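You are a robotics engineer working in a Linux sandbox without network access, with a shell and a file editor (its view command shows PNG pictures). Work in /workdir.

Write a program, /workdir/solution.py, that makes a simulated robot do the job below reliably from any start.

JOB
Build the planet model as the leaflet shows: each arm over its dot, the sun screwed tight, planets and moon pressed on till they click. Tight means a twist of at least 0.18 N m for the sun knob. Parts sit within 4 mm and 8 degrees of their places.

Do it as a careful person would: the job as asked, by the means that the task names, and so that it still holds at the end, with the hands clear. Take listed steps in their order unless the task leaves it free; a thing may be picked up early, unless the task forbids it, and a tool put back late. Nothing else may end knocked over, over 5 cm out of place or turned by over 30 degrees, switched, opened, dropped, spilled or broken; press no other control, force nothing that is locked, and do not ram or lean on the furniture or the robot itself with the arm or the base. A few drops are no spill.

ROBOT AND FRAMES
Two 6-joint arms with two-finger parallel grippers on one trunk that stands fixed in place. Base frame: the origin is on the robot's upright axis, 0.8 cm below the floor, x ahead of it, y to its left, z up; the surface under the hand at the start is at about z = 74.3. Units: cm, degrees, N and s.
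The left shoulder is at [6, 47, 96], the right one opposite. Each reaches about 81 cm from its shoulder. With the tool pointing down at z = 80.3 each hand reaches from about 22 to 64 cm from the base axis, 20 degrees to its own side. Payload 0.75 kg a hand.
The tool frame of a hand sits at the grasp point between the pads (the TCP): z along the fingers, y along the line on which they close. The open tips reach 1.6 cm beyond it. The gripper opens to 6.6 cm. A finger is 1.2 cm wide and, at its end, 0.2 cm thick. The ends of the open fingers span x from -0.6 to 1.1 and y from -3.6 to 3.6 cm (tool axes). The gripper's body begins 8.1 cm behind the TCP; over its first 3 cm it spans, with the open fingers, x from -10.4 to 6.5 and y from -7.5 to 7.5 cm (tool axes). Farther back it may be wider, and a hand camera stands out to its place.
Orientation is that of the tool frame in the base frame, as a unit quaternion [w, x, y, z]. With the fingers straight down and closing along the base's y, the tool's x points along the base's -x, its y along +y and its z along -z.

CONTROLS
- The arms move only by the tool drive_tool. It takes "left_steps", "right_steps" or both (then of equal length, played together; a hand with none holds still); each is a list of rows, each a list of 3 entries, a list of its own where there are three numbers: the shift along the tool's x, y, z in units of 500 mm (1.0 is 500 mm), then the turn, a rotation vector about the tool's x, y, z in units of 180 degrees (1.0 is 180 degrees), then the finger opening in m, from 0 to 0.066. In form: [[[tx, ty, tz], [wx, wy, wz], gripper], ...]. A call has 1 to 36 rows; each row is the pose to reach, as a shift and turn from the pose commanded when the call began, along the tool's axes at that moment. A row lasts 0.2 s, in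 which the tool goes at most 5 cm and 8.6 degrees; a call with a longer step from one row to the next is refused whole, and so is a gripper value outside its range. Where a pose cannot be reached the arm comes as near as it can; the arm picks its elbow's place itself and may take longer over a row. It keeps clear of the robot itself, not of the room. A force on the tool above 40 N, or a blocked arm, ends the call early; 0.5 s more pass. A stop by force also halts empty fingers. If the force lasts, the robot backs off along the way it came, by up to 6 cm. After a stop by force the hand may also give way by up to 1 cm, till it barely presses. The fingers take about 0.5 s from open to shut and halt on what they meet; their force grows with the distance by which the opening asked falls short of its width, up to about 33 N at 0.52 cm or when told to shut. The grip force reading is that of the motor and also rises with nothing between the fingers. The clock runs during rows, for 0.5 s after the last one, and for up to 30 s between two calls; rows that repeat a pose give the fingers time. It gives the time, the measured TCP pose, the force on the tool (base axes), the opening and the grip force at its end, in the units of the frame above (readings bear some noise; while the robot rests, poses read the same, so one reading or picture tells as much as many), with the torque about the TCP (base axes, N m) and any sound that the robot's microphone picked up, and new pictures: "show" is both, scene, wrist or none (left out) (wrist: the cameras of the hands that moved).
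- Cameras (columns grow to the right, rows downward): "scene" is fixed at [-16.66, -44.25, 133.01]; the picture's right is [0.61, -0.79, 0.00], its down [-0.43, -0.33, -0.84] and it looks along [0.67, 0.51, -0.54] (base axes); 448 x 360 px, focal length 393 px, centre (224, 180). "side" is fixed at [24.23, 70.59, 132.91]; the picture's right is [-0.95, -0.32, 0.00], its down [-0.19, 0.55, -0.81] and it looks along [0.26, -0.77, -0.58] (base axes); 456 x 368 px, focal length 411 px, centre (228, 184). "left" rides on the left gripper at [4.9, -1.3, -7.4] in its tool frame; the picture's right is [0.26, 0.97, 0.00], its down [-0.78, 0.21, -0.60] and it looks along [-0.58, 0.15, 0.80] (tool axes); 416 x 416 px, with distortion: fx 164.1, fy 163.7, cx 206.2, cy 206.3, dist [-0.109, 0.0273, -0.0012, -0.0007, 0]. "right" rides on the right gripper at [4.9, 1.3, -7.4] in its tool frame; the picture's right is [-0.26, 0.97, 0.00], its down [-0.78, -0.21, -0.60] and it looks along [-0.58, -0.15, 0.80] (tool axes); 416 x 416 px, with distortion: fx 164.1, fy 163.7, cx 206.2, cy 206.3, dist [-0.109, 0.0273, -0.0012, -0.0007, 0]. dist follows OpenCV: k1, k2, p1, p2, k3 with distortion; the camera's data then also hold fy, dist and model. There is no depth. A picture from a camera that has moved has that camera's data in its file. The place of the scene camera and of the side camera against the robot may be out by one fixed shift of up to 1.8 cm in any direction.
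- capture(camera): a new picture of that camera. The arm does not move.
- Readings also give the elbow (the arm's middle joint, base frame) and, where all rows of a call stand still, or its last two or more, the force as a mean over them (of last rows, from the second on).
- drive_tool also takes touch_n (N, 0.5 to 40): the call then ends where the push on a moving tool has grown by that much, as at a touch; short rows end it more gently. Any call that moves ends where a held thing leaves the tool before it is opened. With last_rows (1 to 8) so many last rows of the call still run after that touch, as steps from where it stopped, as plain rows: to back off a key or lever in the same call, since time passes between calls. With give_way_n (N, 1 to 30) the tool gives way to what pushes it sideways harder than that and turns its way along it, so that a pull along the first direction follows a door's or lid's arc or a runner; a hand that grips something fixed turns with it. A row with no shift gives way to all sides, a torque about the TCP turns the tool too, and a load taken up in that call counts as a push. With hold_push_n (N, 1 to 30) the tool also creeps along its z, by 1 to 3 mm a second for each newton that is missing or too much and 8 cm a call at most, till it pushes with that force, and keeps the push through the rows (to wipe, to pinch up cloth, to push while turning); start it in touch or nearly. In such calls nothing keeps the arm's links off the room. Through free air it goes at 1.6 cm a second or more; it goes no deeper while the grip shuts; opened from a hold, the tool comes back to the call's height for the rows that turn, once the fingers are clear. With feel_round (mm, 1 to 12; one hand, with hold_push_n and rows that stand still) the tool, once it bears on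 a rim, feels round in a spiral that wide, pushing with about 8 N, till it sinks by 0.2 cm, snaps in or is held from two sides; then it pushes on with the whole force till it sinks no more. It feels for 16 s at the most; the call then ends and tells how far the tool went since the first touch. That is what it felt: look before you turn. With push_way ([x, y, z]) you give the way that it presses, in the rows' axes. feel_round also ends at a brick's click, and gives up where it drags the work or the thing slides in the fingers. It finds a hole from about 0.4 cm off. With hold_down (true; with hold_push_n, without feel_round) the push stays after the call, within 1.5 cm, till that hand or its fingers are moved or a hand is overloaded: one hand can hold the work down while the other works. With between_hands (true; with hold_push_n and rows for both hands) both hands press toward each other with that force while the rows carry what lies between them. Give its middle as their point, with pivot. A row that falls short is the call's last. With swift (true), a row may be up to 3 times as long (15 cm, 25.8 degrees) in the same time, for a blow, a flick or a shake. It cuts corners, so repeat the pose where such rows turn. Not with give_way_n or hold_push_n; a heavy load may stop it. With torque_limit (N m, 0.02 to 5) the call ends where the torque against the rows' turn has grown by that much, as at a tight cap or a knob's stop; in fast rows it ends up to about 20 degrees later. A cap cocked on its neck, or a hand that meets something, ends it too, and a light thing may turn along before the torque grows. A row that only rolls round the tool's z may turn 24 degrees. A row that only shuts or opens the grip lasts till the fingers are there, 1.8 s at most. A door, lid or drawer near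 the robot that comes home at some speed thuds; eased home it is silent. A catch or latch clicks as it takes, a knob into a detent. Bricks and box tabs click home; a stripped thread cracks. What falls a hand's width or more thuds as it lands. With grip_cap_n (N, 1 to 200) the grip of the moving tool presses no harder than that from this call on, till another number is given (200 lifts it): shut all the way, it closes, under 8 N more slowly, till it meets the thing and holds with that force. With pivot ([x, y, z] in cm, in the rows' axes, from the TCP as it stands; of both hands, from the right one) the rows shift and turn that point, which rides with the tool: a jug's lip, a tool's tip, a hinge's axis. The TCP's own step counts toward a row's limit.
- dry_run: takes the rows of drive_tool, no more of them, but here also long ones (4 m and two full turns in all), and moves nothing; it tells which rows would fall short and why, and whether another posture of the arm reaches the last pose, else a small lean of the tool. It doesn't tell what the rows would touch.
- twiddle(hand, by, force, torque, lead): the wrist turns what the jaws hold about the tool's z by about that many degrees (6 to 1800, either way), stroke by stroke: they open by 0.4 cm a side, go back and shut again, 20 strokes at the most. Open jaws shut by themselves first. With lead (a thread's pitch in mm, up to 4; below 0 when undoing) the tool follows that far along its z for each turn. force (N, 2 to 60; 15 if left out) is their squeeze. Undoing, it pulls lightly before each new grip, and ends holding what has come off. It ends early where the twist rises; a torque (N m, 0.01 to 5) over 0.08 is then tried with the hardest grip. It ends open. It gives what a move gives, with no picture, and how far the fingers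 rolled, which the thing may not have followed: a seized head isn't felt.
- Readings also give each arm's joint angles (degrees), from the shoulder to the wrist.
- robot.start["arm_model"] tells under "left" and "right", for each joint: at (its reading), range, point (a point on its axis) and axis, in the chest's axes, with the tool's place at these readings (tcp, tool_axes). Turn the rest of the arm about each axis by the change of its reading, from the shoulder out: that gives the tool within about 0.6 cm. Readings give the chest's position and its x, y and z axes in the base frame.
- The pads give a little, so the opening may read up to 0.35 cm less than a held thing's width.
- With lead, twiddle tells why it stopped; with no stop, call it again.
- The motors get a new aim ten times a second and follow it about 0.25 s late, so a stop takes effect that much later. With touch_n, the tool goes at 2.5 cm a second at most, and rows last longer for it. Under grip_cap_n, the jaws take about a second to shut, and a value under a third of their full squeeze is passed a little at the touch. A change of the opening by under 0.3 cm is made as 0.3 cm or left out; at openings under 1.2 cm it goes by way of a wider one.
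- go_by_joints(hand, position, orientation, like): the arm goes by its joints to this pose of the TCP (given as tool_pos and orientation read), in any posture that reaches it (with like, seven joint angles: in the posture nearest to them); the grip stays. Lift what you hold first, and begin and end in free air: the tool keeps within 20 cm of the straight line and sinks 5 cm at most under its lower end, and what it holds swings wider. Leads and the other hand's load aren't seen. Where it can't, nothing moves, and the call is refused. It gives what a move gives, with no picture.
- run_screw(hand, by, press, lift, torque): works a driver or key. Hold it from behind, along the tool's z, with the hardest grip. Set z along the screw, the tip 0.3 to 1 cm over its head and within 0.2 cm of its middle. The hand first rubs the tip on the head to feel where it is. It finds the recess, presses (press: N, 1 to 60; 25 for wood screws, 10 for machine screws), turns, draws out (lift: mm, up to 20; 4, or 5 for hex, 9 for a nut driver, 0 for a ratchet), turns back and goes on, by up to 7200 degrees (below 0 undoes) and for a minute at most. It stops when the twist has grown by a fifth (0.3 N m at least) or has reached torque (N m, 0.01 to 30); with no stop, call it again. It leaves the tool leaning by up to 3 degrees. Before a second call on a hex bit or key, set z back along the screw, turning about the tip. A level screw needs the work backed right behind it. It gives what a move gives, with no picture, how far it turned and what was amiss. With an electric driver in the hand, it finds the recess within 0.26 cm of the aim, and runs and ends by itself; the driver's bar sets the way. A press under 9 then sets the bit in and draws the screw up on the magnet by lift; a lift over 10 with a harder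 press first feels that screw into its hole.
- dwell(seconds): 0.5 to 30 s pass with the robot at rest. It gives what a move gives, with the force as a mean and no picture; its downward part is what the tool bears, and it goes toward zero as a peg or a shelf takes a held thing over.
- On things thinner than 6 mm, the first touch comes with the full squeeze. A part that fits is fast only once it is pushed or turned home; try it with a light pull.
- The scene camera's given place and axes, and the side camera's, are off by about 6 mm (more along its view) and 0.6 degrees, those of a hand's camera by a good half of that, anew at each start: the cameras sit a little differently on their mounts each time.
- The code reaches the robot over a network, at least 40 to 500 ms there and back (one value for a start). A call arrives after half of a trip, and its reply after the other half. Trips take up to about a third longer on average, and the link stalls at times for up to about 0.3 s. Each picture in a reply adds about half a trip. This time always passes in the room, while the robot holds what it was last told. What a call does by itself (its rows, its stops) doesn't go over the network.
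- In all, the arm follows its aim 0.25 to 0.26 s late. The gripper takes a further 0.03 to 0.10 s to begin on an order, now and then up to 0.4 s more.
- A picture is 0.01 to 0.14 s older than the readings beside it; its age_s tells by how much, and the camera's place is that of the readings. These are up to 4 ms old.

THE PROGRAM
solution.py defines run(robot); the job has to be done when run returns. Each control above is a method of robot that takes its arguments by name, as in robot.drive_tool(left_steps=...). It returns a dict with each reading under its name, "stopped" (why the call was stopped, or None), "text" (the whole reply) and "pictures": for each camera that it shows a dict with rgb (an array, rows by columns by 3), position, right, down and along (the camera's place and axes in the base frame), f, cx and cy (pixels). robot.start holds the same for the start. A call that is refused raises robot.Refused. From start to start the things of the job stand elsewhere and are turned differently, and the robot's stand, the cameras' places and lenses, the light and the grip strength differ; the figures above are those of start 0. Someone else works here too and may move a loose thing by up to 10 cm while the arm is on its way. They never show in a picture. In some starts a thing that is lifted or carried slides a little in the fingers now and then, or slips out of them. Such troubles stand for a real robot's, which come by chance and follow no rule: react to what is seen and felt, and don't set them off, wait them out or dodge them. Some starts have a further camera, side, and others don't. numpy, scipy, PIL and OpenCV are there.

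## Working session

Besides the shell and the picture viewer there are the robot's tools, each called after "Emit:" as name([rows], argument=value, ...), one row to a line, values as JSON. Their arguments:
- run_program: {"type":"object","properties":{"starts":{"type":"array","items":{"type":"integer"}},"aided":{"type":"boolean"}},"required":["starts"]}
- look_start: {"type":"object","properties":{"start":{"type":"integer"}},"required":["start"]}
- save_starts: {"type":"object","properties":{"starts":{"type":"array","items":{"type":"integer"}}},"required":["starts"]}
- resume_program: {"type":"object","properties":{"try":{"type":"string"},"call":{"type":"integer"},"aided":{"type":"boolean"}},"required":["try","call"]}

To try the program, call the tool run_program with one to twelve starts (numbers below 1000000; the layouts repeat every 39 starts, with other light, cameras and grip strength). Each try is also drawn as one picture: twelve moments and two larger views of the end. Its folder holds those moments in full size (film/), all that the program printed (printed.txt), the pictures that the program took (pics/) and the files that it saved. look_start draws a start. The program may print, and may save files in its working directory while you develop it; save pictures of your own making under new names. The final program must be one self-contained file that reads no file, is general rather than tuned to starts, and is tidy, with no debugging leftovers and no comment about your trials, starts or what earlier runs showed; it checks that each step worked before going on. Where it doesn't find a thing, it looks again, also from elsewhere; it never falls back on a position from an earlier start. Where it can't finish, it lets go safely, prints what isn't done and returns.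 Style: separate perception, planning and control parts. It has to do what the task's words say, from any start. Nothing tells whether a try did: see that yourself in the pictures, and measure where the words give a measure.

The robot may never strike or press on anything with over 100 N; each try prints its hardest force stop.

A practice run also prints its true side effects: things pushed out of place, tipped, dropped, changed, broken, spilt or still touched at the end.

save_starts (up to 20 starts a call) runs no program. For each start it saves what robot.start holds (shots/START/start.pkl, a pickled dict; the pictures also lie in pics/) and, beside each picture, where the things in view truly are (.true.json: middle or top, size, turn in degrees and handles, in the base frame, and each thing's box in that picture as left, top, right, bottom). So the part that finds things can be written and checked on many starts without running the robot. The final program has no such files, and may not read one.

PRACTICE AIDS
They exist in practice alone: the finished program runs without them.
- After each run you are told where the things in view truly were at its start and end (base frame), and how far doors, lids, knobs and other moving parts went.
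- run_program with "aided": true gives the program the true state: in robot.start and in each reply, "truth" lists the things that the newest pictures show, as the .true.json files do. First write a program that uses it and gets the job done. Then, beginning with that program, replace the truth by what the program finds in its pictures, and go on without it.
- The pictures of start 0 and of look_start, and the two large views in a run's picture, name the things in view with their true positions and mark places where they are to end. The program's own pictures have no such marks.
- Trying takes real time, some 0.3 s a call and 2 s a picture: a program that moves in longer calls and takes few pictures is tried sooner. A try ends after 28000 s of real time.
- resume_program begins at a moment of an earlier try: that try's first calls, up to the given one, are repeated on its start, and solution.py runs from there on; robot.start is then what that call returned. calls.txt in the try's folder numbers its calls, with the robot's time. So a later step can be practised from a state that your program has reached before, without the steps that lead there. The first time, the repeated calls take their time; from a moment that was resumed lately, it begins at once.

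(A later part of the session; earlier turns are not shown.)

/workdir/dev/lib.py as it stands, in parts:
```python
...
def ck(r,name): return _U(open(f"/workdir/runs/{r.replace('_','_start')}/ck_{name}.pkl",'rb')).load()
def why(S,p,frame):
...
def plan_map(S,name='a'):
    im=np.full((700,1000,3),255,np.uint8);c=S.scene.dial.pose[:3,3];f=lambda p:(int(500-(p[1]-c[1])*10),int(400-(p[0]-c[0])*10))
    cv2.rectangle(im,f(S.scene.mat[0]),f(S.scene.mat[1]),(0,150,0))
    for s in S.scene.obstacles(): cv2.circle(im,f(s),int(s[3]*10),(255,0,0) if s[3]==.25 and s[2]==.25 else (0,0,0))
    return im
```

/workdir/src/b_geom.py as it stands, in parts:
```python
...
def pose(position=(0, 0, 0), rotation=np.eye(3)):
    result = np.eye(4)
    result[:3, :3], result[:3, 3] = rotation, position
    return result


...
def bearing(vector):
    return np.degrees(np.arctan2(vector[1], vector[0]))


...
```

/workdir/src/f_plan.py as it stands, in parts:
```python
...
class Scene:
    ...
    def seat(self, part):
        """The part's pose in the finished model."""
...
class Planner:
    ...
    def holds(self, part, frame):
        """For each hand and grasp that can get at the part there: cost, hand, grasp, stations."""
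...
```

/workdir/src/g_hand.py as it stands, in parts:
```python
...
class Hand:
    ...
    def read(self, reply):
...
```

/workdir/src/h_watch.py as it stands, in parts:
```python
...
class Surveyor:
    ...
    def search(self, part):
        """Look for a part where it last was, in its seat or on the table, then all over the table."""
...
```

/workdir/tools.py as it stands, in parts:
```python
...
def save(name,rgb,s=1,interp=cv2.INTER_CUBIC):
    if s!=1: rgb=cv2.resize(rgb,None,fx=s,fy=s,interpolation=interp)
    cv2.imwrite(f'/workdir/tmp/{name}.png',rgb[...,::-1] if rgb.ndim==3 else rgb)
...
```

```bash
cd /workdir && cat src/a_head.py src/c_kit.py; cat dev/lib.py; ls runs | tail -15
```

```text
"""Build the planet model: six arms on the hexagonal post, the collar, the sun and the balls.

The joint readings are only roughly true, so every hand picture is located against the
grid of the cutting mat and the rings of the dial, and these fixes calibrate the arms as
the work goes on. Poses are 4 x 4 matrices in the mat's frame (z = 0 on its top); units
are cm, degrees and N.

The file has five parts: the kit, geometry, perception, planning and control.
"""
from collections import namedtuple
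from functools import lru_cache, partial
from itertools import cycle, product

import cv2
import numpy as np
from scipy import ndimage
from scipy.spatial.distance import cdist
from scipy.spatial.transform import Rotation


class Setback(Exception):
    """A step did not work; it may be tried again."""


class Blocked(Setback):
    """There is no plan for a part as things stand."""


# ======================================================================================
# The kit
# ======================================================================================

GRID_PITCH, MAT_THICKNESS, MAT_COLOUR = 2.0, 0.8, np.array([74, 128, 92])
DIAL_RADIUS, DIAL_TOP, DOT_RADIUS = 12.8, 1.62, 0.75
GROUNDS = np.array([0, -MAT_THICKNESS, DIAL_TOP])  # The mat, the table and the dial.
RING_RADII = np.array([11.4, 9.825, 8.25, 6.675, 5.1, 3.725])
POST_FOOT, POST_SHOULDER, POST_TOP = 2.62, 10.4, 12.7
HUB_FLAT, HUB_HOLE, HUB_HEIGHT, HUB_COLOUR = 1.3, 0.52, 1.3, (140, 100, 28)
COLLAR_COLOUR, SUN_COLOUR = (48, 45, 42), (242, 188, 40)
# Polished faces run from dark to glaring with the light.
SHADES = {HUB_COLOUR: [(60, 42, 12), (95, 66, 18), (200, 145, 40), (250, 195, 70), (255, 230, 150), (255, 250, 225)],
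          COLLAR_COLOUR: [(90, 83, 75), (150, 138, 122)], SUN_COLOUR: [(215, 145, 15)]}
ROD_RADIUS, BRANCH_DROP, CUP_RADIUS, CUP_TOP, PIN_LENGTH = 0.15, 2.2, 0.45, 11.94, 0.7
SOCKET_RADIUS, CLICK_TRAVEL, RING_RADIUS = 0.5, 0.09, 2.2
KNOB_BASE, COLLAR_HEIGHT, SCREW_PITCH, THREAD_LENGTH = 0.95, 1.2, 0.1, 0.63
LEVEL = 10  # A part that is tilted by less than this counts as standing.
LEAFLET_WIDTH, LEAFLET_RISE = 42.0, np.array([15.0, 0, 26.0])

# From the bottom up: the bearing of the arm's dot, and how far out its pins stand.
ARMS = {"saturn": (180, [11.6]), "jupiter": (0, [10.0]), "mars": (120, [8.4]),
        "earth": (300, [6.8, 9.8]), "venus": (60, [5.2]), "mercury": (240, [3.8])}
# In the leaflet's order: the radius, the height of the middle and the colour.
BALLS = {"sun": (2.1, 2.2, SUN_COLOUR),
         "venus": (1.0, 1.3, (240, 217, 88)), "mercury": (0.8, 1.1, (160, 154, 142)),
         "mars": (0.9, 1.22, (192, 68, 43)), "moon": (0.7, 0.93, (245, 240, 227)),
         "earth": (1.0, 1.4, (63, 125, 187)),
         "saturn": (1.3, 1.6, (239, 226, 164)), "jupiter": (1.6, 1.9, (238, 181, 105))}


def line(start, end, radius=0.0, pitch=0.3):
    """Samples of a sharp edge, or of both flanks of a rod: point, direction, signed radius."""
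    start, end = np.array(start, float), np.array(end, float)
    count = int(length(end - start) / pitch) + 1
    return [np.r_[start + (end - start) * (k + 0.5) / count, unit(end - start), flank]
            for k in range(count) for flank in {radius, -radius}]


def circle(centre, radius, count=24):
    return [np.r_[centre + radius * spoke(angle), spoke(angle + 90), 0]
            for angle in np.arange(count) * 360 / count]


def hexagon(height, flat):
    corners = Z * height + spoke(np.arange(30, 391, 60.0)) * flat / np.cos(np.pi / 6)
    return [sample for a, b in zip(corners, corners[1:]) for sample in line(a, b)]


def beads(start, end, radius):
    """Spheres (centre, radius) that fill a rod."""
    count = int(length(np.subtract(end, start)) / max(radius, 0.5)) + 2
    return [np.r_[point, radius] for point in np.linspace(start, end, count)]


def placed(frame, spheres):
    return np.c_[apply(frame, spheres[:, :3]), spheres[:, 3]]


def wreath(centre, radius, thickness, count=12):
    return [np.r_[centre + radius * spoke(angle), thickness] for angle in np.arange(count) * 360 / count]


class Thing:
    """A rigid thing: its edges and the spheres that fill it, in its own frame, and its pose.

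    radius is half the width at which it is gripped; a round thing is a sphere of that
    radius on a socket. foot is the height of its origin when it stands, and base the
    radius on which it stands. A part is fitted when it is on the model, and fast once it
    has been pushed or screwed home.
    """

    def __init__(self, name, kind, edges, body, radius=0.0, foot=0.0, colour=None):
        self.name, self.kind, self.radius, self.foot, self.colour = name, kind, radius, foot, colour
        self.edges, self.body = np.reshape(edges, (-1, 7)), np.array(body)
        self.round = kind in ("ball", "knob")
        self.span = 2 * (RING_RADIUS if str(self) == "saturn ball" else radius)
        self.base, self.depth = {"ball": SOCKET_RADIUS, "knob": KNOB_BASE}.get(kind, radius), 0.9
        self.pose, self.last_place, self.fitted, self.fast = None, None, False, False

    def __str__(self):
        return f"{self.name} {self.kind}"

    def lose(self):
        if self.pose is not None:
            self.pose, self.last_place, self.fitted = None, self.pose[:3, 3], False

    def spheres(self, frame=None):
        return placed(self.pose if frame is None else frame, self.body)

    def rest_height(self, frame):
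        """How high its origin is when it rests on level ground, turned like frame."""
        cosine, sine = frame[2, 2], length(frame[2, :2])
        return max(self.foot * cosine + self.base * sine, self.span / 2 * sine, self.radius * self.round)

    def outline(self, eye):
        """Points and directions of the edges as they are seen from a point of its frame."""
        points, directions = self.edges[:, :3], self.edges[:, 3:6]
        points = points + self.edges[:, 6:] * unit(np.cross(directions, points - eye))
        if not self.round:
            return points, directions
        sights = unit(eye - points)
        seen = (length(np.cross(points, sights)) > self.radius) | ((points * sights).sum(1) > 0)
        sine, axis = self.radius / length(eye), unit(eye)
        side = unit(np.cross(axis, X))
        outward = spoke(np.arange(0, 360, 10.0))[:, :2] @ [side, np.cross(axis, side)]
        rim = self.radius * (axis * sine + outward * np.sqrt(max(1 - sine ** 2, 0)))
        return np.r_[rim, points[seen]], np.r_[np.cross(axis, outward), directions[seen]]


def hub_height(name):
    """The height of the middle of an arm's hub in the finished model."""
    return POST_FOOT + (list(ARMS).index(name) + 0.5) * HUB_HEIGHT


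def make_hub(stub=()):
    edges = [*hexagon(HUB_HEIGHT / 2, HUB_FLAT), *hexagon(HUB_HEIGHT / 2, HUB_HOLE), *stub]
    return Thing("bare", "hub", edges, wreath(0, 0.8, 0.65, 6), HUB_FLAT, HUB_HEIGHT / 2, HUB_COLOUR)


def make_arm(name):
    reaches, cup = ARMS[name][1], CUP_TOP - hub_height(name)
    rods = [([1.6, 0, 0], [reaches[0], 0, 0]), ([reaches[0], 0, 0], [reaches[0], 0, cup - 0.6])]
    for reach in reaches[1:]:
        rods += [([reaches[0], 0, cup - BRANCH_DROP], [reach, 0, cup - BRANCH_DROP]),
                 ([reach, 0, cup - BRANCH_DROP], [reach, 0, cup - 0.6])]
    edges, body = list(make_hub().edges), list(make_hub().body)
    for start, end in rods:
        edges += line(start, end, ROD_RADIUS)
        body += beads(start, end, 0.25)
    for reach in reaches:
        edges += circle(np.array([reach, 0, cup]), CUP_RADIUS, 12)
        body += [[reach, 0, cup - 0.3, 0.5], [reach, 0, cup + PIN_LENGTH - 0.25, 0.3]]
    return Thing(name, "arm", edges, body, HUB_FLAT, HUB_HEIGHT / 2, HUB_COLOUR)


def make_ball(name):
    radius, foot, colour = BALLS[name]
    edges, body = [], [[0, 0, 0, radius], [0, 0, SOCKET_RADIUS - foot, SOCKET_RADIUS]]
    if name == "saturn":
        edges, body = circle(0 * Z, RING_RADIUS, 48), body + wreath(0, 1.9, 0.3, 20)
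    return Thing(name, "knob" if name == "sun" else "ball", edges, body, radius, foot, colour)


def make_pin():
    """The top of an arm, with its origin where a ball comes to sit."""
    edges = circle(0 * Z, CUP_RADIUS, 20) + line(-2.2 * Z, -0.7 * Z, ROD_RADIUS, 0.5)
    return Thing("upright", "pin", edges, [[0, 0, 0, PIN_LENGTH]], CUP_RADIUS, 0, HUB_COLOUR)


def make_collar():
    edges = circle(0.6 * Z, 1.2) + circle(-0.6 * Z, 1.2) + circle(0.6 * Z, 0.6) + line(-0.6 * Z, 0.6 * Z, 1.2)
    return Thing("spacer", "collar", edges, wreath(0, 0.6, 0.6, 6), 1.2, 0.6, COLLAR_COLOUR)


def make_dial():
    body = beads(POST_FOOT * Z, (POST_TOP - 0.6) * Z, 0.6) + wreath(DIAL_TOP * Z, 1.0, 1.0, 6)
    return Thing("star", "dial", [], body + wreath(0.6 * Z, DIAL_RADIUS - 0.4, 0.7, 90))


def make_leaflet():
    left, right = Y * LEAFLET_WIDTH / 2, -Y * LEAFLET_WIDTH / 2
    edges = line(left, right, pitch=1.0)
    for corner in (left, right):
        edges += line(corner, corner + LEAFLET_RISE, pitch=1.0)
    body, behind = [], np.cross(Y, unit(LEAFLET_RISE))
    for share in np.linspace(0.04, 0.96, 13):
        row = share * LEAFLET_RISE + 1.3 * behind
        body += [np.r_[point, 1.8] for point in np.linspace(row + left - Y, row + right + Y, 18)]
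    return Thing("standing", "leaflet", edges, body)


def make_parts():
    """The loose parts in the order in which the leaflet has them fitted."""
    return [make_arm(name) for name in ARMS] + [make_collar()] + [make_ball(name) for name in BALLS]
import sys,glob,pickle,time
sys.path.insert(0,'/workdir')
from tools import *
for f in sorted(glob.glob('/workdir/src/*.py')): exec(compile(open(f).read(),f,'exec'))
np.set_printoptions(precision=2, suppress=True, linewidth=170)
def getlog(r):
    return pickle.load(open(sorted(glob.glob(f'/workdir/runs/{r}*/log.pkl'))[0] if 'start' not in r else f'/workdir/runs/{r}/log.pkl','rb'))
class Fake:
    class Refused(Exception): pass
    def __init__(s,log): s.start=log[0][2]
def frames(log,side,stand=None):
    h=Hand(Fake(log),side,pose([-50,0,-74.3]) if stand is None else stand);out=[]
    for n,k,r in log[1:]:
        if isinstance(r,str): continue
        if f'{side}_tool_pos' in r: h.read(r)
        if side in (r.get('pictures') or {}): out.append((h.joints.copy(),h.width,View(r['pictures'][side])))
    return h,out
def mkview(d):
    v=View.__new__(View);v.__dict__.update(d);v.rgb=v.rgb.astype(np.float32);m=v.rgb[mat_mask(v.rgb)];v.tones=tone(v.rgb*(MAT_COLOUR/np.median(m,0) if len(m)>500 else 1));return v
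def sv(n):
    o=pickle.load(open(f'/workdir/tmp/sv{n}.pkl','rb'))
    return [mkview(d) for d in o['left']+o['right']],o
def crop(v,point,half,size=300,draw=(),up=True):
    """virtual pinhole looking at point; half = cm half-width"""
    a=unit(point-v.position);r=unit(np.cross(a,Z)) if abs(a[2])<.98 else unit(np.cross(a,X));d=np.cross(a,r)
    g=np.linspace(-half,half,size);P=point+g[None,:,None]*r+g[:,None,None]*d
    im=cv2.remap(v.rgb,v.project(P).astype(np.float32),None,cv2.INTER_CUBIC).clip(0,255).astype(np.uint8)
    for k,Q in enumerate(draw):
        w=Q-v.position;w=w*length(point-v.position)/(w@a)[:,None]
        for x,y in np.c_[w@r,w@d]/half*(size-1)/2+(size-1)/2:
            if abs(x)<1e4 and abs(y)<1e4: cv2.circle(im,(int(round(x)),int(round(y))),1 if size>330 else 0,[(255,0,255),(0,255,255),(255,0,0)][k%3],-1)
    return im
def outl(p,f,v): return apply(f,p.outline(apply(inverse(f),v.position))[0])
def true_pose(t,M):
    p=[p for p in make_parts() if str(p)==t['name']][0]
    c=np.array([*t['centre'][:2],t['foot_top_z'][0]+p.foot])
    if p.kind=='arm': c-=(t['size'][0]/2-1.3)*spoke(t['yaw'])
    return M@pose(c,turn(Z*t['yaw']))
def true_world(n):
    T=truth(n);st=load(n);d=T['star dial']
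    class R: start=st
    M=pose([-50,0,-d['foot_top_z'][0]]);H=[Hand(R,s,M) for s in('left','right')]
    for h in H: h.joints=h.home
    sc=Scene();sc.dial.pose=M@pose([*d['centre'][:2],d['foot_top_z'][0]],turn(Z*d['yaw']));sc.mat[1,2]=-.8
    for p in sc.parts:
        if str(p) in T: p.pose=true_pose(T[str(p)],M)
    return sc,H,Planner(sc,H)
def views(r):
    return [mkview(d) for d in pickle.load(open(sorted(glob.glob(f'/workdir/runs/{r}/views.pkl' if 'start' in r else f'/workdir/runs/{r}*/views.pkl'))[0],'rb'))]
def label(im,t): cv2.putText(im,str(t),(3,13),0,0.45,(255,255,255),1);return im
def moves(r,S=None):
    L=getlog(r.replace('_','_start'));H={h.side:h for h in S.hands} if S else {s:Hand(Fake(L),s,pose()) for s in('left','right')};C={s:h.linkage.forward(h.command) for s,h in H.items()};out=[]
    for i,(n,k,rep) in enumerate(L):
        if isinstance(rep,str): continue
        if n=='go_by_joints':
            C[k['hand']]=pose(k['position'],Rotation.from_quat(np.roll(k['orientation'],-1)).as_matrix());H[k['hand']].read(rep)
        if n=='drive_tool':
            s='left' if 'left_steps' in k else 'right';h=H[s];j0=h.joints;h.read(rep)
            P=[C[s]]+[C[s]@pose(np.array(a)*50,turn(np.array(b)*180)) for a,b,g in k[s+'_steps']];C[s]=P[-1]
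            out.append(dict(i=i,side=s,P=P,cmd=np.array([np.full(6,np.nan) if (q:=h.linkage.solve(p)) is None else q for p in P]),j0=j0,j=h.joints,w=h.linkage.weight(h.joints),F=h.force,T=np.array(rep[s+'_torque']),open=k[s+'_steps'][-1][2],h=h,rep=rep,k=k))
    return out
REC=None;D=print
def TR(p): return None
class _U(pickle.Unpickler):
    def persistent_load(s,k): return globals()[k]
def ck(r,name): return _U(open(f"/workdir/runs/{r.replace('_','_start')}/ck_{name}.pkl",'rb')).load()
def why(S,p,frame):
    pl=S.planner
    for h in S.hands:
        sp=np.r_[pl.surroundings(h,p,parked=True),p.spheres(frame)[length(p.body[:,:3])>1.3]]
        for c,g in pl.grasps(p,frame):
            t=frame@g;q=h.calibration.joints(t);q2=h.calibration.joints(shifted(t,Z*pl.rise(p,frame)))
            if q is None: continue
            boxes,_=gripper_shape(round(p.span+1.2,1));gap=box_gaps(apply(inverse(t),sp[:,:3]),boxes).min(1)-sp[:,3]
            print(h.side,'lean %.0f yb %.0f'%(np.degrees(np.arcsin(g[2,0])),bearing(g[:,1])),np.round(q),'%.1f %.1f'%(pl.strain(h,q),pl.strain(h,q2)),'gap %.2f'%gap.min(),sp[gap.argmin()],'%.1f'%pl.station_cost(h,p,frame,g,pl.surroundings(h,p,parked=True),pl.rise(p,frame)))
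def plan_map(S,name='a'):
    im=np.full((700,1000,3),255,np.uint8);c=S.scene.dial.pose[:3,3];f=lambda p:(int(500-(p[1]-c[1])*10),int(400-(p[0]-c[0])*10))
    cv2.rectangle(im,f(S.scene.mat[0]),f(S.scene.mat[1]),(0,150,0))
    for s in S.scene.obstacles(): cv2.circle(im,f(s),int(s[3]*10),(255,0,0) if s[3]==.25 and s[2]==.25 else (0,0,0))
    return im
033_start12
034_start12
035_start12
036_start13
036_start17
036_start19
036_start20
036_start21
036_start22
036_start23
036_start24
036_start25
036_start27
036_start29
036_start31
```

```bash
cd /workdir && grep -n -B22 "does not go over" runs/036_start23/printed.txt | cut -c1-170 | tail -60;  grep -n -B24 "does not go over" runs/036_start27/printed.txt | cut -c1-170
```

```text
201-  hold 146 True [ 0.   -0.01 -0.    0.   -0.    0.  ] 1.55 ([46.9, 22.8, 81.9], 27.0, 0, [80.9, 83.0])
202-  pin [-0.02  0.07  0.    0.   -0.    0.95] merit 0.65 [147, 148]
203-  hold 149 True [ 0.  0. -0.  0. -0. -0.] 1.55 ([53.3, -1.4, 89.4], 73.0, 1, [88.4, 90.5])
204-  hover [-0.01 -0.06  0.91  0.   -0.25 -0.14]
205-  dip [ 0.12 -0.11  0.36  0.33 -0.13 -0.23] [-8.6  9.3  3.3]
206-  in [ 0.2  -0.13  0.33 -0.57 -0.17 -0.15] [ 2.5 -2.5  9.4]
207-  in [ 0.2  -0.13  0.33 -0.57 -0.17 -0.15] [ 2.5 -2.5  9.4]
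208-  hold 150 True [-0.01 -0.   -0.    0.    0.   -0.  ] 1.55 ([53.1, -1.1, 88.8], 72.0, 1, [87.7, 89.8])
209-  hover [ 0.07 -0.04  0.9  -0.11 -0.24  0.04]
210-  dip [ 0.09 -0.1   0.68  0.02 -0.25 -0.02] [-12.6  11.2   5. ]
211-  in [ 0.16 -0.16  0.64 -0.37 -0.34 -0.07] [ 3.8 -3.8 11.7]
212-  in [ 0.16 -0.16  0.64 -0.37 -0.34 -0.07] [ 3.8 -3.8 11.7]
213-  hold 151 True [-0.  0. -0.  0.  0. -0.] 1.55 ([53.1, -1.1, 88.6], 72.0, 1, [87.5, 89.6])
214-  hover [-0.06 -0.09  0.84  0.02 -0.31  0.05]
215-  dip [-0.08 -0.06  0.48  0.19 -0.1   0.07] [-5.6  5.5  4.5]
216-  in [ 0.03 -0.13  0.46 -0.26 -0.3   0.07] [-5.1  2.3  8.7]
217-  in [ 0.03 -0.13  0.46 -0.26 -0.3   0.07] [-5.1  2.3  8.7]
218-  hold 152 True [ 0. -0. -0.  0. -0.  0.] 1.59 ([53.3, -1.1, 88.7], 73.0, 2, [87.7, 89.8])
219-  hover [ 0.16  0.06  1.01 -0.34 -0.36  0.15]
220-  dip [ 0.16  0.01  0.49 -0.45 -0.17  0.28] [ 5.7 -4.8  6.1]
221-  in [ 0.18  0.01  0.48 -0.57 -0.15  0.37] [ 7.2 -5.3 11.2]
222-  in [ 0.18  0.01  0.48 -0.57 -0.15  0.37] [ 7.2 -5.3 11.2]
223:Setback: the mars ball does not go over its pin
--
321-  hold 211 True [-0.07  0.01  0.01  0.    0.    0.  ] 2.92 ([47.8, -23.7, 82.4], 143.0, 0, [80.6, 84.2])
322-  pin [ 0.11  0.07  0.    0.   -0.    1.2 ] merit 0.58 [212, 213]
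323-  hold 214 True [-0.02 -0.01  0.    0.   -0.    0.  ] 2.92 ([45.5, -15.0, 89.5], 145.0, 1, [87.7, 91.2])
324-  hover [ 0.06  0.03  0.93  0.1  -0.52  0.26]
325-  dip [ 0.05  0.01  0.48 -0.17  0.01  0.32] [-9.2 -5.7  6.5]
326-  in [ 0.08  0.18  0.39  0.44  0.08 -0.16] [ 5.2  3.2 12. ]
327-  in [ 0.08  0.18  0.39  0.44  0.08 -0.16] [ 5.2  3.2 12. ]
328-  hold 215 True [-0.01 -0.03  0.   -0.    0.    0.  ] 2.92 ([45.5, -15.1, 89.7], 147.0, 5, [87.7, 91.6])
329-  hover [ 0.02 -0.03  0.95  0.29 -0.1  -0.07]
330-  dip [-0.02 -0.14  0.5  -0.04  0.63  0.02] [-8.6 -5.4  6.4]
331-  in [ 0.05  0.17  0.4   0.59  0.07 -0.14] [ 1.1 -0.6 11.2]
332-  in [ 0.05  0.17  0.4   0.59  0.07 -0.14] [ 1.1 -0.6 11.2]
333-  hold 216 True [-0.02 -0.02  0.01 -0.    0.    0.  ] 2.92 ([45.4, -15.0, 89.7], 147.0, 13, [87.5, 91.9])
334-  hover [ 0.15  0.11  0.91  0.27 -0.32 -0.12]
335-  dip [ 0.1   0.17  0.32  0.08  0.36 -0.16] [-8.4 -5.1  5.3]
336-  in [0.12 0.2  0.31 0.23 0.18 0.1 ] [ 0.6  1.5 10. ]
337-  in [0.12 0.2  0.31 0.23 0.18 0.1 ] [ 0.6  1.5 10. ]
338-  hold 217 True [-0.01 -0.    0.01  0.    0.    0.  ] 2.89 ([45.5, -15.0, 89.7], 147.0, 15, [87.4, 91.9])
339-  hover [-0.1  -0.    0.93  0.27 -0.16 -0.06]
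340-  dip [-0.15  0.04  0.35  0.15  0.59 -0.22] [-7.5 -4.3  4.7]
341-  in [-0.24  0.38  0.17  0.25  0.04  0.15] [ 0.  -0.2  9.9]
342-  in [-0.24  0.38  0.17  0.25  0.04  0.15] [ 0.  -0.2  9.9]
343:Setback: the jupiter ball does not go over its pin
197-  at [ 0.02  0.04  0.05 -0.19  0.02  0.17] [-3.4 -2.1  0.1]
198-  closed 1.4 [ 0.04  0.06  0.07 -0.04 -0.04  0.02]
199-  hold 162 True [ 0.05  0.01  0.01 -0.   -0.    0.  ] 1.4 ([58.0, -17.0, 80.6], 158.0, 1, [79.6, 81.5])
200-  pin [ 0.01  0.03  0.   -0.   -0.   -0.  ] merit 0.59 [163, 164]
201-  hold 165 True [-0.03  0.01 -0.    0.    0.   -0.  ] 1.4 ([47.4, 5.4, 87.4], 163.0, 6, [86.4, 88.5])
202-  hover [ 0.05  0.03  1.05  0.14  0.04 -0.14]
203-  dip [-0.09 -0.06  0.4  -0.27  0.43 -0.21] [ -8.1 -15.5   2.1]
204-  in [-0.05 -0.01  0.39 -0.09 -0.48  0.04] [ 3.2  9.6 10.3]
205-  in [-0.05 -0.01  0.39 -0.09 -0.48  0.04] [ 3.2  9.6 10.3]
206-  hold 166 True [-0.01  0.   -0.   -0.    0.    0.  ] 1.4 ([47.5, 5.3, 87.5], 163.0, 6, [86.5, 88.6])
207-  hover [ 0.02  0.06  0.9   0.13 -0.35  0.38]
208-  dip [ 0.01  0.02  0.45 -0.24 -0.26  0.39] [-1.1 -2.   4.1]
209-  in [ 0.01  0.04  0.42  0.25 -0.64  0.1 ] [ 3.1  9.3 11.6]
210-  in [ 0.01  0.04  0.42  0.25 -0.64  0.1 ] [ 3.1  9.3 11.6]
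211-  hold 167 True [ 0.  0.  0. -0. -0.  0.] 1.4 ([47.3, 5.3, 87.6], 163.0, 6, [86.6, 88.6])
212-  hover [ 0.05  0.22  1.04  0.39 -0.28  0.44]
213-  dip [ 0.04  0.17  0.4  -0.07 -0.14  0.21] [-0.7 -1.9  5. ]
214-  in [ 0.03  0.2   0.37  0.24 -0.91  0.12] [ 0.5  1.8 12.1]
215-  in [ 0.03  0.2   0.37  0.24 -0.91  0.12] [ 0.5  1.8 12.1]
216-  hold 168 True [ 0.01 -0.    0.   -0.    0.    0.  ] 1.4 ([47.4, 5.4, 87.9], 163.0, 6, [86.8, 88.9])
217-  hover [-0.01 -0.12  0.77  0.09 -0.14 -0.24]
218-  dip [-0.04 -0.25  0.39 -0.57  0.15 -0.51] [-10.7 -18.6   2.1]
219-  in [ 0.05 -0.15  0.36 -0.39 -0.34 -0.14] [ -7.5 -10.4   8.3]
220-  in [ 0.05 -0.15  0.36 -0.39 -0.34 -0.14] [ -7.5 -10.4   8.3]
221:Setback: the mercury ball does not go over its pin
```

```bash
cd /workdir && cat > dev/q1.py <<'E'
import re,glob,sys,numpy as np
np.set_printoptions(precision=2,suppress=True,linewidth=200)
def vec(s): return np.array(re.search(r'\[([^\]]*)\]',s).group(1).split(),float)
for f in sorted(sum([glob.glob(f'/workdir/runs/{a}*/printed.txt') for a in sys.argv[1:]],[])):
    L=open(f).read().split('\n');name='';k=0
    for i,l in enumerate(L):
        if re.match(r'\w+ (ball|knob) (left|right)',l): name=' '.join(l.split()[:5]).replace(' ball','').replace('lean ','');k=0
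        if l.startswith('  hover') and 'knob' not in name:
            t=re.search(r'\], [-\d.]+, (\d+),',L[i-1]);rest=[x for x in L[i+1:i+6] if not x.startswith('  !!')]
            try: h,d,a,b=vec(l),vec(rest[0]),vec(rest[1]),vec(rest[2])
            except Exception: continue
            print(f.split('/')[3].replace('start',''),'%-18s'%name,k,'t',t and t.group(1),'h',h[:2],'d',d[:3],'in',a[:3],'%.2f'%b[2],'' if abs(b[2])<.24 else 'XXX');k+=1
E
python dev/q1.py 036 | cut -c5-
```

```text
13 venus left -35     0 t 1 h [ 0.   -0.09] d [-0.02 -0.12  0.47] in [ 0.06 -0.17  0.46] 0.46 XXX
13 venus left -35     1 t 1 h [ 0.08 -0.04] d [ 0.07 -0.05  0.52] in [0.02 0.03 0.04] 0.00 
13 mercury right 35   0 t 2 h [-0.03  0.07] d [-0.07  0.04  0.21] in [-0.07  0.03  0.05] 0.02 
13 mars left 35       0 t 0 h [ 0.06 -0.04] d [-0.02 -0.    0.29] in [ 0.02 -0.05  0.03] 0.00 
13 moon right 30      0 t 0 h [0.04 0.  ] d [ 0.03 -0.03  0.09] in [ 0.03 -0.   -0.09] -0.09 
13 earth right 35     0 t 0 h [0.02 0.03] d [-0.01  0.01  0.17] in [-0.    0.05 -0.01] -0.02 
13 saturn left 30     0 t 3 h [ 0.03 -0.06] d [ 0.09 -0.1   0.6 ] in [ 0.18 -0.11  0.52] 0.52 XXX
13 saturn left 30     1 t 4 h [ 0.08 -0.04] d [0.08 0.   0.61] in [ 0.11 -0.09  0.55] 0.55 XXX
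13 saturn left 30     2 t 7 h [ 0.11 -0.17] d [-0.01 -0.16  0.3 ] in [-0.01 -0.16  0.12] 0.10 
13 jupiter right 30   0 t 4 h [0.06 0.09] d [-0.03 -0.01  0.33] in [-0.    0.07  0.31] 0.31 XXX
13 jupiter right 30   1 t 4 h [-0.01  0.02] d [-0.07 -0.07  0.35] in [-0.07  0.03  0.3 ] 0.30 XXX
13 jupiter right 30   2 t 6 h [-0.02 -0.09] d [-0.1  -0.12  0.36] in [-0.08  0.01  0.31] 0.31 XXX
13 jupiter right 30   3 t 9 h [0.09 0.08] d [0.07 0.07 0.32] in [0.06 0.15 0.27] 0.27 XXX
17 venus left 22      0 t 0 h [ 0.01 -0.06] d [-0.05  0.03  0.19] in [-0.03  0.02 -0.05] -0.18 
17 mercury left 30    0 t 0 h [ 0.01 -0.07] d [-0.02 -0.01 -0.04] in [ 0.03 -0.04 -0.08] -0.08 
17 mars left 30       0 t 0 h [ 0.06 -0.08] d [-0.01 -0.01  0.07] in [ 0.03 -0.05  0.03] -0.01 
17 moon right 30      0 t 1 h [0.01 0.02] d [-0.07 -0.05  0.11] in [-0.01  0.02 -0.06] -0.06 
17 earth left 30      0 t 1 h [-0.01 -0.07] d [-0.04 -0.05  0.44] in [-0.04 -0.05  0.42] 0.42 XXX
17 earth left 30      1 t 1 h [ 0.03 -0.1 ] d [ 0.02 -0.05  0.05] in [ 0.06 -0.09 -0.02] -0.13 
17 saturn left 30     0 t 0 h [ 0.04 -0.03] d [0.07 0.04 0.57] in [0.09 0.06 0.54] 0.54 XXX
17 saturn left 30     1 t 0 h [ 0.01 -0.  ] d [-0.05  0.02  0.21] in [0.01 0.02 0.13] 0.11 
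17 jupiter right 35   0 t 2 h [-0.02  0.04] d [-0.09  0.01  0.2 ] in [-0.02  0.05 -0.16] -0.18 
19 venus left 22      0 t 0 h [ 0.05 -0.03] d [ 0.05 -0.02  0.37] in [ 0.04 -0.04 -0.03] -0.04 
19 mercury left 22    0 t 1 h [ 0.03 -0.08] d [-0.05 -0.01  0.11] in [-0.04 -0.02 -0.05] -0.15 
19 mars left 30       0 t 0 h [0.06 0.02] d [-0.    0.04  0.04] in [0.03 0.01 0.01] 0.00 
19 moon right 30      0 t 0 h [-0.01  0.04] d [0.   0.02 0.34] in [-0.   -0.02  0.06] 0.04 
19 earth right 30     0 t 0 h [0.03 0.07] d [-0.1  -0.    0.03] in [ 0.02  0.06 -0.04] -0.04 
19 saturn left 30     0 t 0 h [ 0.1  -0.04] d [ 0.16 -0.03  0.63] in [ 0.2  -0.04  0.59] 0.59 XXX
19 saturn left 30     1 t 2 h [ 0.06 -0.08] d [ 0.04 -0.06  0.61] in [ 0.06 -0.07  0.56] 0.56 XXX
19 saturn left 30     2 t 3 h [ 0.13 -0.06] d [ 0.15 -0.01  0.61] in [0.17 0.01 0.59] 0.59 XXX
19 saturn left 30     3 t 4 h [-0.06  0.04] d [-0.14  0.07  0.67] in [-0.11  0.05  0.65] 0.65 XXX
19 saturn left 30     0 t 0 h [ 0.   -0.02] d [-0.06 -0.    0.15] in [-0.    0.01  0.06] 0.01 
19 jupiter right 35   0 t 1 h [ 0.06 -0.01] d [-0.03 -0.02  0.09] in [ 0.03  0.   -0.07] -0.09 
21 venus right 35     0 t 0 h [-0.02  0.05] d [-0.01  0.03  0.36] in [-0.01  0.06 -0.06] -0.06 
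21 mercury right 30   0 t 0 h [0.04 0.07] d [-0.04 -0.03  0.15] in [ 0.    0.04 -0.03] -0.05 
21 mars right 40      0 t 0 h [0.   0.05] d [-0.05 -0.01  0.15] in [ 0.05  0.05 -0.08] -0.16 
21 moon right 30      0 t 1 h [0.   0.06] d [-0.05 -0.01  0.16] in [ 0.05  0.01 -0.04] -0.05 
21 earth right 30     0 t 0 h [0.05 0.04] d [0.01 0.03 0.27] in [-0.03 -0.03 -0.03] -0.09 
21 saturn left 35     0 t 0 h [ 0.03 -0.07] d [ 0.03 -0.03  0.16] in [0.07 0.04 0.08] 0.07 
21 jupiter right 30   0 t 0 h [0.02 0.  ] d [-0.03  0.03  0.07] in [0.01 0.01 0.04] 0.01 
22 venus left 22      0 t 1 h [ 0.07 -0.07] d [-0.09 -0.03  0.3 ] in [-0.06  0.01 -0.13] -0.13 
22 mercury left 30    0 t 0 h [ 0.09 -0.03] d [-0.04  0.03  0.1 ] in [ 0.03 -0.02 -0.03] -0.04 
22 mars left 30       0 t 0 h [0.01 0.01] d [-0.02 -0.01  0.19] in [ 0.02 -0.01 -0.03] -0.05 
22 moon right 30      0 t 0 h [0.04 0.06] d [-0.   -0.01  0.37] in [ 0.03 -0.04 -0.11] -0.11 
22 earth right 30     0 t 1 h [-0.01  0.04] d [-0.06  0.04  0.31] in [-0.08  0.   -0.05] -0.10 
22 saturn left 30     0 t 1 h [0.09 0.01] d [-0.01  0.04  0.11] in [0.06 0.04 0.03] 0.00 
22 jupiter right 30   0 t 0 h [0.03 0.01] d [-0.02 -0.01  0.21] in [ 0.01 -0.    0.01] -0.03 
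23 venus right 30     0 t 0 h [ 0.07 -0.01] d [-0.02 -0.01 -0.03] in [-0.   -0.01 -0.05] -0.04 
23 mercury right 30   0 t 0 h [0.05 0.03] d [-0.03 -0.    0.18] in [-0.01 -0.04 -0.04] -0.06 
23 mars left 35       0 t 1 h [-0.01 -0.06] d [ 0.12 -0.11  0.36] in [ 0.2  -0.13  0.33] 0.33 XXX
23 mars left 35       1 t 1 h [ 0.07 -0.04] d [ 0.09 -0.1   0.68] in [ 0.16 -0.16  0.64] 0.64 XXX
23 mars left 35       2 t 1 h [-0.06 -0.09] d [-0.08 -0.06  0.48] in [ 0.03 -0.13  0.46] 0.46 XXX
23 mars left 35       3 t 2 h [0.16 0.06] d [0.16 0.01 0.49] in [0.18 0.01 0.48] 0.48 XXX
23 mars left 35       0 t 1 h [-0.   -0.02] d [-0.    0.05 -0.01] in [ 0.05 -0.   -0.02] -0.02 
23 moon right 30      0 t 1 h [0.04 0.11] d [-0.    0.05  0.15] in [0.01 0.02 0.12] 0.10 
23 earth right 30     0 t 1 h [0.02 0.04] d [-0.01  0.02  0.15] in [0.06 0.06 0.03] 0.03 
23 saturn left 30     0 t 0 h [ 0.01 -0.07] d [-0.05 -0.    0.15] in [-0.  -0.   0.1] 0.07 
23 jupiter right 30   0 t 1 h [0.06 0.03] d [0.05 0.01 0.48] in [0.08 0.18 0.39] 0.39 XXX
23 jupiter right 30   1 t 5 h [ 0.02 -0.03] d [-0.02 -0.14  0.5 ] in [0.05 0.17 0.4 ] 0.40 XXX
23 jupiter right 30   2 t 13 h [0.15 0.11] d [0.1  0.17 0.32] in [0.12 0.2  0.31] 0.31 XXX
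23 jupiter right 30   3 t 15 h [-0.1 -0. ] d [-0.15  0.04  0.35] in [-0.24  0.38  0.17] 0.17 
23 jupiter right 30   0 t 2 h [0.05 0.04] d [0.02 0.06 0.22] in [-0.02  0.05  0.01] -0.01 
24 venus left 30      0 t 0 h [ 0.05 -0.06] d [0.   0.   0.29] in [ 0.   -0.03 -0.03] -0.05 
24 mercury left 35    0 t 1 h [ 0.07 -0.04] d [-0.03 -0.   -0.03] in [ 0.01 -0.03 -0.07] -0.08 
24 mars left 40       0 t 0 h [ 0.03 -0.05] d [ 0.   -0.01  0.23] in [ 0.01 -0.    0.01] -0.01 
24 moon right 40      0 t 0 h [ 0.04 -0.  ] d [-0.02  0.01  0.25] in [ 0.02  0.05 -0.07] -0.08 
24 earth right 40     0 t 1 h [ 0.07 -0.01] d [ 0.01 -0.03  0.16] in [ 0.03  0.02 -0.  ] -0.02 
24 saturn left 35     0 t 0 h [0.   0.02] d [0.07 0.   0.57] in [ 0.22 -0.1   0.5 ] 0.50 XXX
24 saturn left 35     1 t 2 h [0.04 0.02] d [0.12 0.03 0.59] in [ 0.27 -0.11  0.51] 0.51 XXX
24 saturn left 35     2 t 5 h [-0.01  0.02] d [-0.05  0.11  0.6 ] in [0.07 0.04 0.56] 0.56 XXX
24 saturn left 35     3 t 5 h [ 0.08 -0.14] d [ 0.04 -0.15  0.26] in [ 0.1  -0.19  0.07] 0.07 
24 jupiter right 30   0 t 2 h [0.08 0.01] d [0.04 0.   0.37] in [-0.    0.    0.01] 0.01 
25 venus left 22      0 t 0 h [ 0.07 -0.03] d [ 0.1  -0.11  0.37] in [ 0.15 -0.14  0.35] 0.35 XXX
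25 venus left 22      1 t 2 h [ 0.02 -0.07] d [-0.05 -0.01  0.05] in [ 0.02 -0.07  0.  ] -0.01 
25 mercury left 30    0 t 1 h [ 0.02 -0.02] d [-0.03  0.02  0.17] in [ 0.01  0.   -0.02] -0.03 
25 mars left 30       0 t 0 h [ 0.08 -0.02] d [ 0.1  -0.03  0.45] in [ 0.13 -0.03  0.42] 0.42 XXX
25 mars left 30       1 t 0 h [0.01 0.03] d [-0.06  0.03  0.16] in [-0.03  0.02 -0.11] -0.12 
25 moon right 30      0 t 0 h [0.04 0.08] d [0.02 0.04 0.09] in [0.03 0.05 0.07] 0.03 
25 earth right 35     0 t 0 h [0.03 0.02] d [0.   0.   0.21] in [ 0.03  0.03 -0.02] -0.03 
25 saturn left 30     0 t 0 h [ 0.08 -0.02] d [-0.05  0.03  0.09] in [0.03 0.03 0.11] -0.05 
25 jupiter right 35   0 t 0 h [ 0.04 -0.01] d [ 0.02 -0.1   0.47] in [ 0.05 -0.02 -0.  ] -0.05 
27 venus left -35     0 t 0 h [0.01 0.01] d [-0.04  0.04  0.32] in [ 0.06  0.01 -0.16] -0.19 
27 mercury right 40   0 t 6 h [0.05 0.03] d [-0.09 -0.06  0.4 ] in [-0.05 -0.01  0.39] 0.39 XXX
27 mercury right 40   1 t 6 h [0.02 0.06] d [0.01 0.02 0.45] in [0.01 0.04 0.42] 0.42 XXX
27 mercury right 40   2 t 6 h [0.05 0.22] d [0.04 0.17 0.4 ] in [0.03 0.2  0.37] 0.37 XXX
27 mercury right 40   3 t 6 h [-0.01 -0.12] d [-0.04 -0.25  0.39] in [ 0.05 -0.15  0.36] 0.36 XXX
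27 mercury left 30    0 t 1 h [ 0.06 -0.02] d [-0.04 -0.03  0.04] in [ 0.04 -0.03 -0.03] -0.03 
27 mars left 35       0 t 0 h [-0.   -0.03] d [-0.11  0.03  0.53] in [ 0.01 -0.05  0.04] 0.01 
27 moon right 30      0 t 0 h [0.04 0.1 ] d [-0.04  0.02 -0.02] in [-0.01  0.05 -0.16] -0.19 
27 earth right 30     0 t 0 h [0.01 0.09] d [-0.01 -0.03  0.15] in [-0.04 -0.06 -0.08] -0.09 
27 saturn left 30     0 t 0 h [ 0.01 -0.02] d [-0.1   0.02  0.18] in [-0.09  0.05  0.08] 0.05 
27 jupiter right 30   0 t 0 h [0.06 0.04] d [-0.03 -0.03  0.09] in [ 0.08  0.03 -0.01] -0.03 
29 venus left -35     0 t 0 h [ 0.06 -0.01] d [ 0.04 -0.01  0.23] in [ 0.04  0.01 -0.  ] -0.01 
29 mercury right 30   0 t 0 h [0.02 0.05] d [0.   0.08 0.41] in [-0.06  0.02 -0.  ] -0.02 
29 mars left 30       0 t 0 h [0.04 0.02] d [ 0.06 -0.03  0.46] in [ 0.04 -0.02  0.02] 0.02 
29 moon right 22      0 t 0 h [0.   0.02] d [-0.06  0.01  0.1 ] in [-0.04  0.03  0.02] -0.06 
29 earth right 22     0 t 0 h [0.01 0.01] d [-0.02 -0.    0.12] in [0.05 0.04 0.02] 0.02 
29 saturn left 30     0 t 0 h [0.01 0.01] d [-0.05  0.04  0.18] in [0.   0.02 0.07] 0.06 
29 jupiter right 30   0 t 0 h [0.04 0.07] d [-0.03 -0.01  0.06] in [ 0.07  0.06 -0.03] -0.03 
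31 venus right 30     0 t 0 h [ 0.04 -0.03] d [-0.02 -0.05  0.09] in [ 0.02 -0.02 -0.  ] -0.08 
31 mercury left 35    0 t 0 h [-0.01 -0.05] d [-0.05 -0.01  0.14] in [-0.03  0.   -0.09] -0.11 
31 mars left -45      0 t 3 h [ 0.02 -0.05] d [-0.03 -0.01  0.1 ] in [ 0.02 -0.01 -0.01] -0.05 
31 moon left 30       0 t 0 h [ 0.04 -0.09] d [-0.03 -0.01  0.07] in [ 0.02 -0.04  0.05] 0.01 
31 earth right -45    0 t 1 h [0.   0.05] d [ 0.   -0.04  0.49] in [ 0.05  0.04 -0.04] -0.12 
31 saturn left -45    0 t 1 h [ 0.02 -0.06] d [ 0.03 -0.01  0.65] in [ 0.03 -0.03  0.57] 0.57 XXX
31 saturn left -45    1 t 0 h [0.05 0.03] d [ 0.07 -0.    0.61] in [ 0.08 -0.01  0.17] 0.12 
```

```bash
cd /workdir && cp -r src bak/src_e && cd dev && cat > /tmp/a.py <<'E'
from lib import *
S=ck('036_20','mercuryarm');p=S.scene.parts[5];print(p.pose[:3,3],bearing(p.pose[:3,0]),S.scene.dial.pose[:3,3],bearing(S.scene.dial.pose[:3,0]))
S.planner.thorough=True
why(S,p,p.pose)
print(len(S.planner.holds(p,p.pose)),len(S.planner.holds(p,S.scene.seat(p))))
save('a',plan_map(S))
E
PYTHONPATH=. python /tmp/a.py | cut -c1-150 | tail -70; tail -5 ../runs/036_start20/printed.txt
```

```text
checkpoint mercuryarm call 280
Stopped: there is no way to bring the mercury arm to its seat
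Not done: mercury arm, spacer collar, sun knob, venus ball, mercury ball, mars ball, moon ball, earth ball, saturn ball, jupiter ball
real 809 cpu 68 views 69
                                                                                                                                                                                                                                                                                                                                                                                                                                                                                                                                                                                                                                                                                                                                                                                                                                                                                                                                                                                                                                                                                                                                                                                                                                                                                                                                                                                                                                                                                                                                                                                                                                                                                                                                                                                                                                                                                                                                                                                                                                                                                                                                                                                                                                                                                                                                 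                                                                                                                                                                                                                                                                                                                                                                       Traceback (most recent call last):
  File "/tmp/a.py", line 1, in <module>
    from lib import *
  File "/workdir/dev/lib.py", line 3, in <module>
    from tools import *
  File "/workdir/tools.py", line 1, in <module>
    import pickle, json, numpy as np, cv2
ModuleNotFoundError: No module named 'cv2'
```

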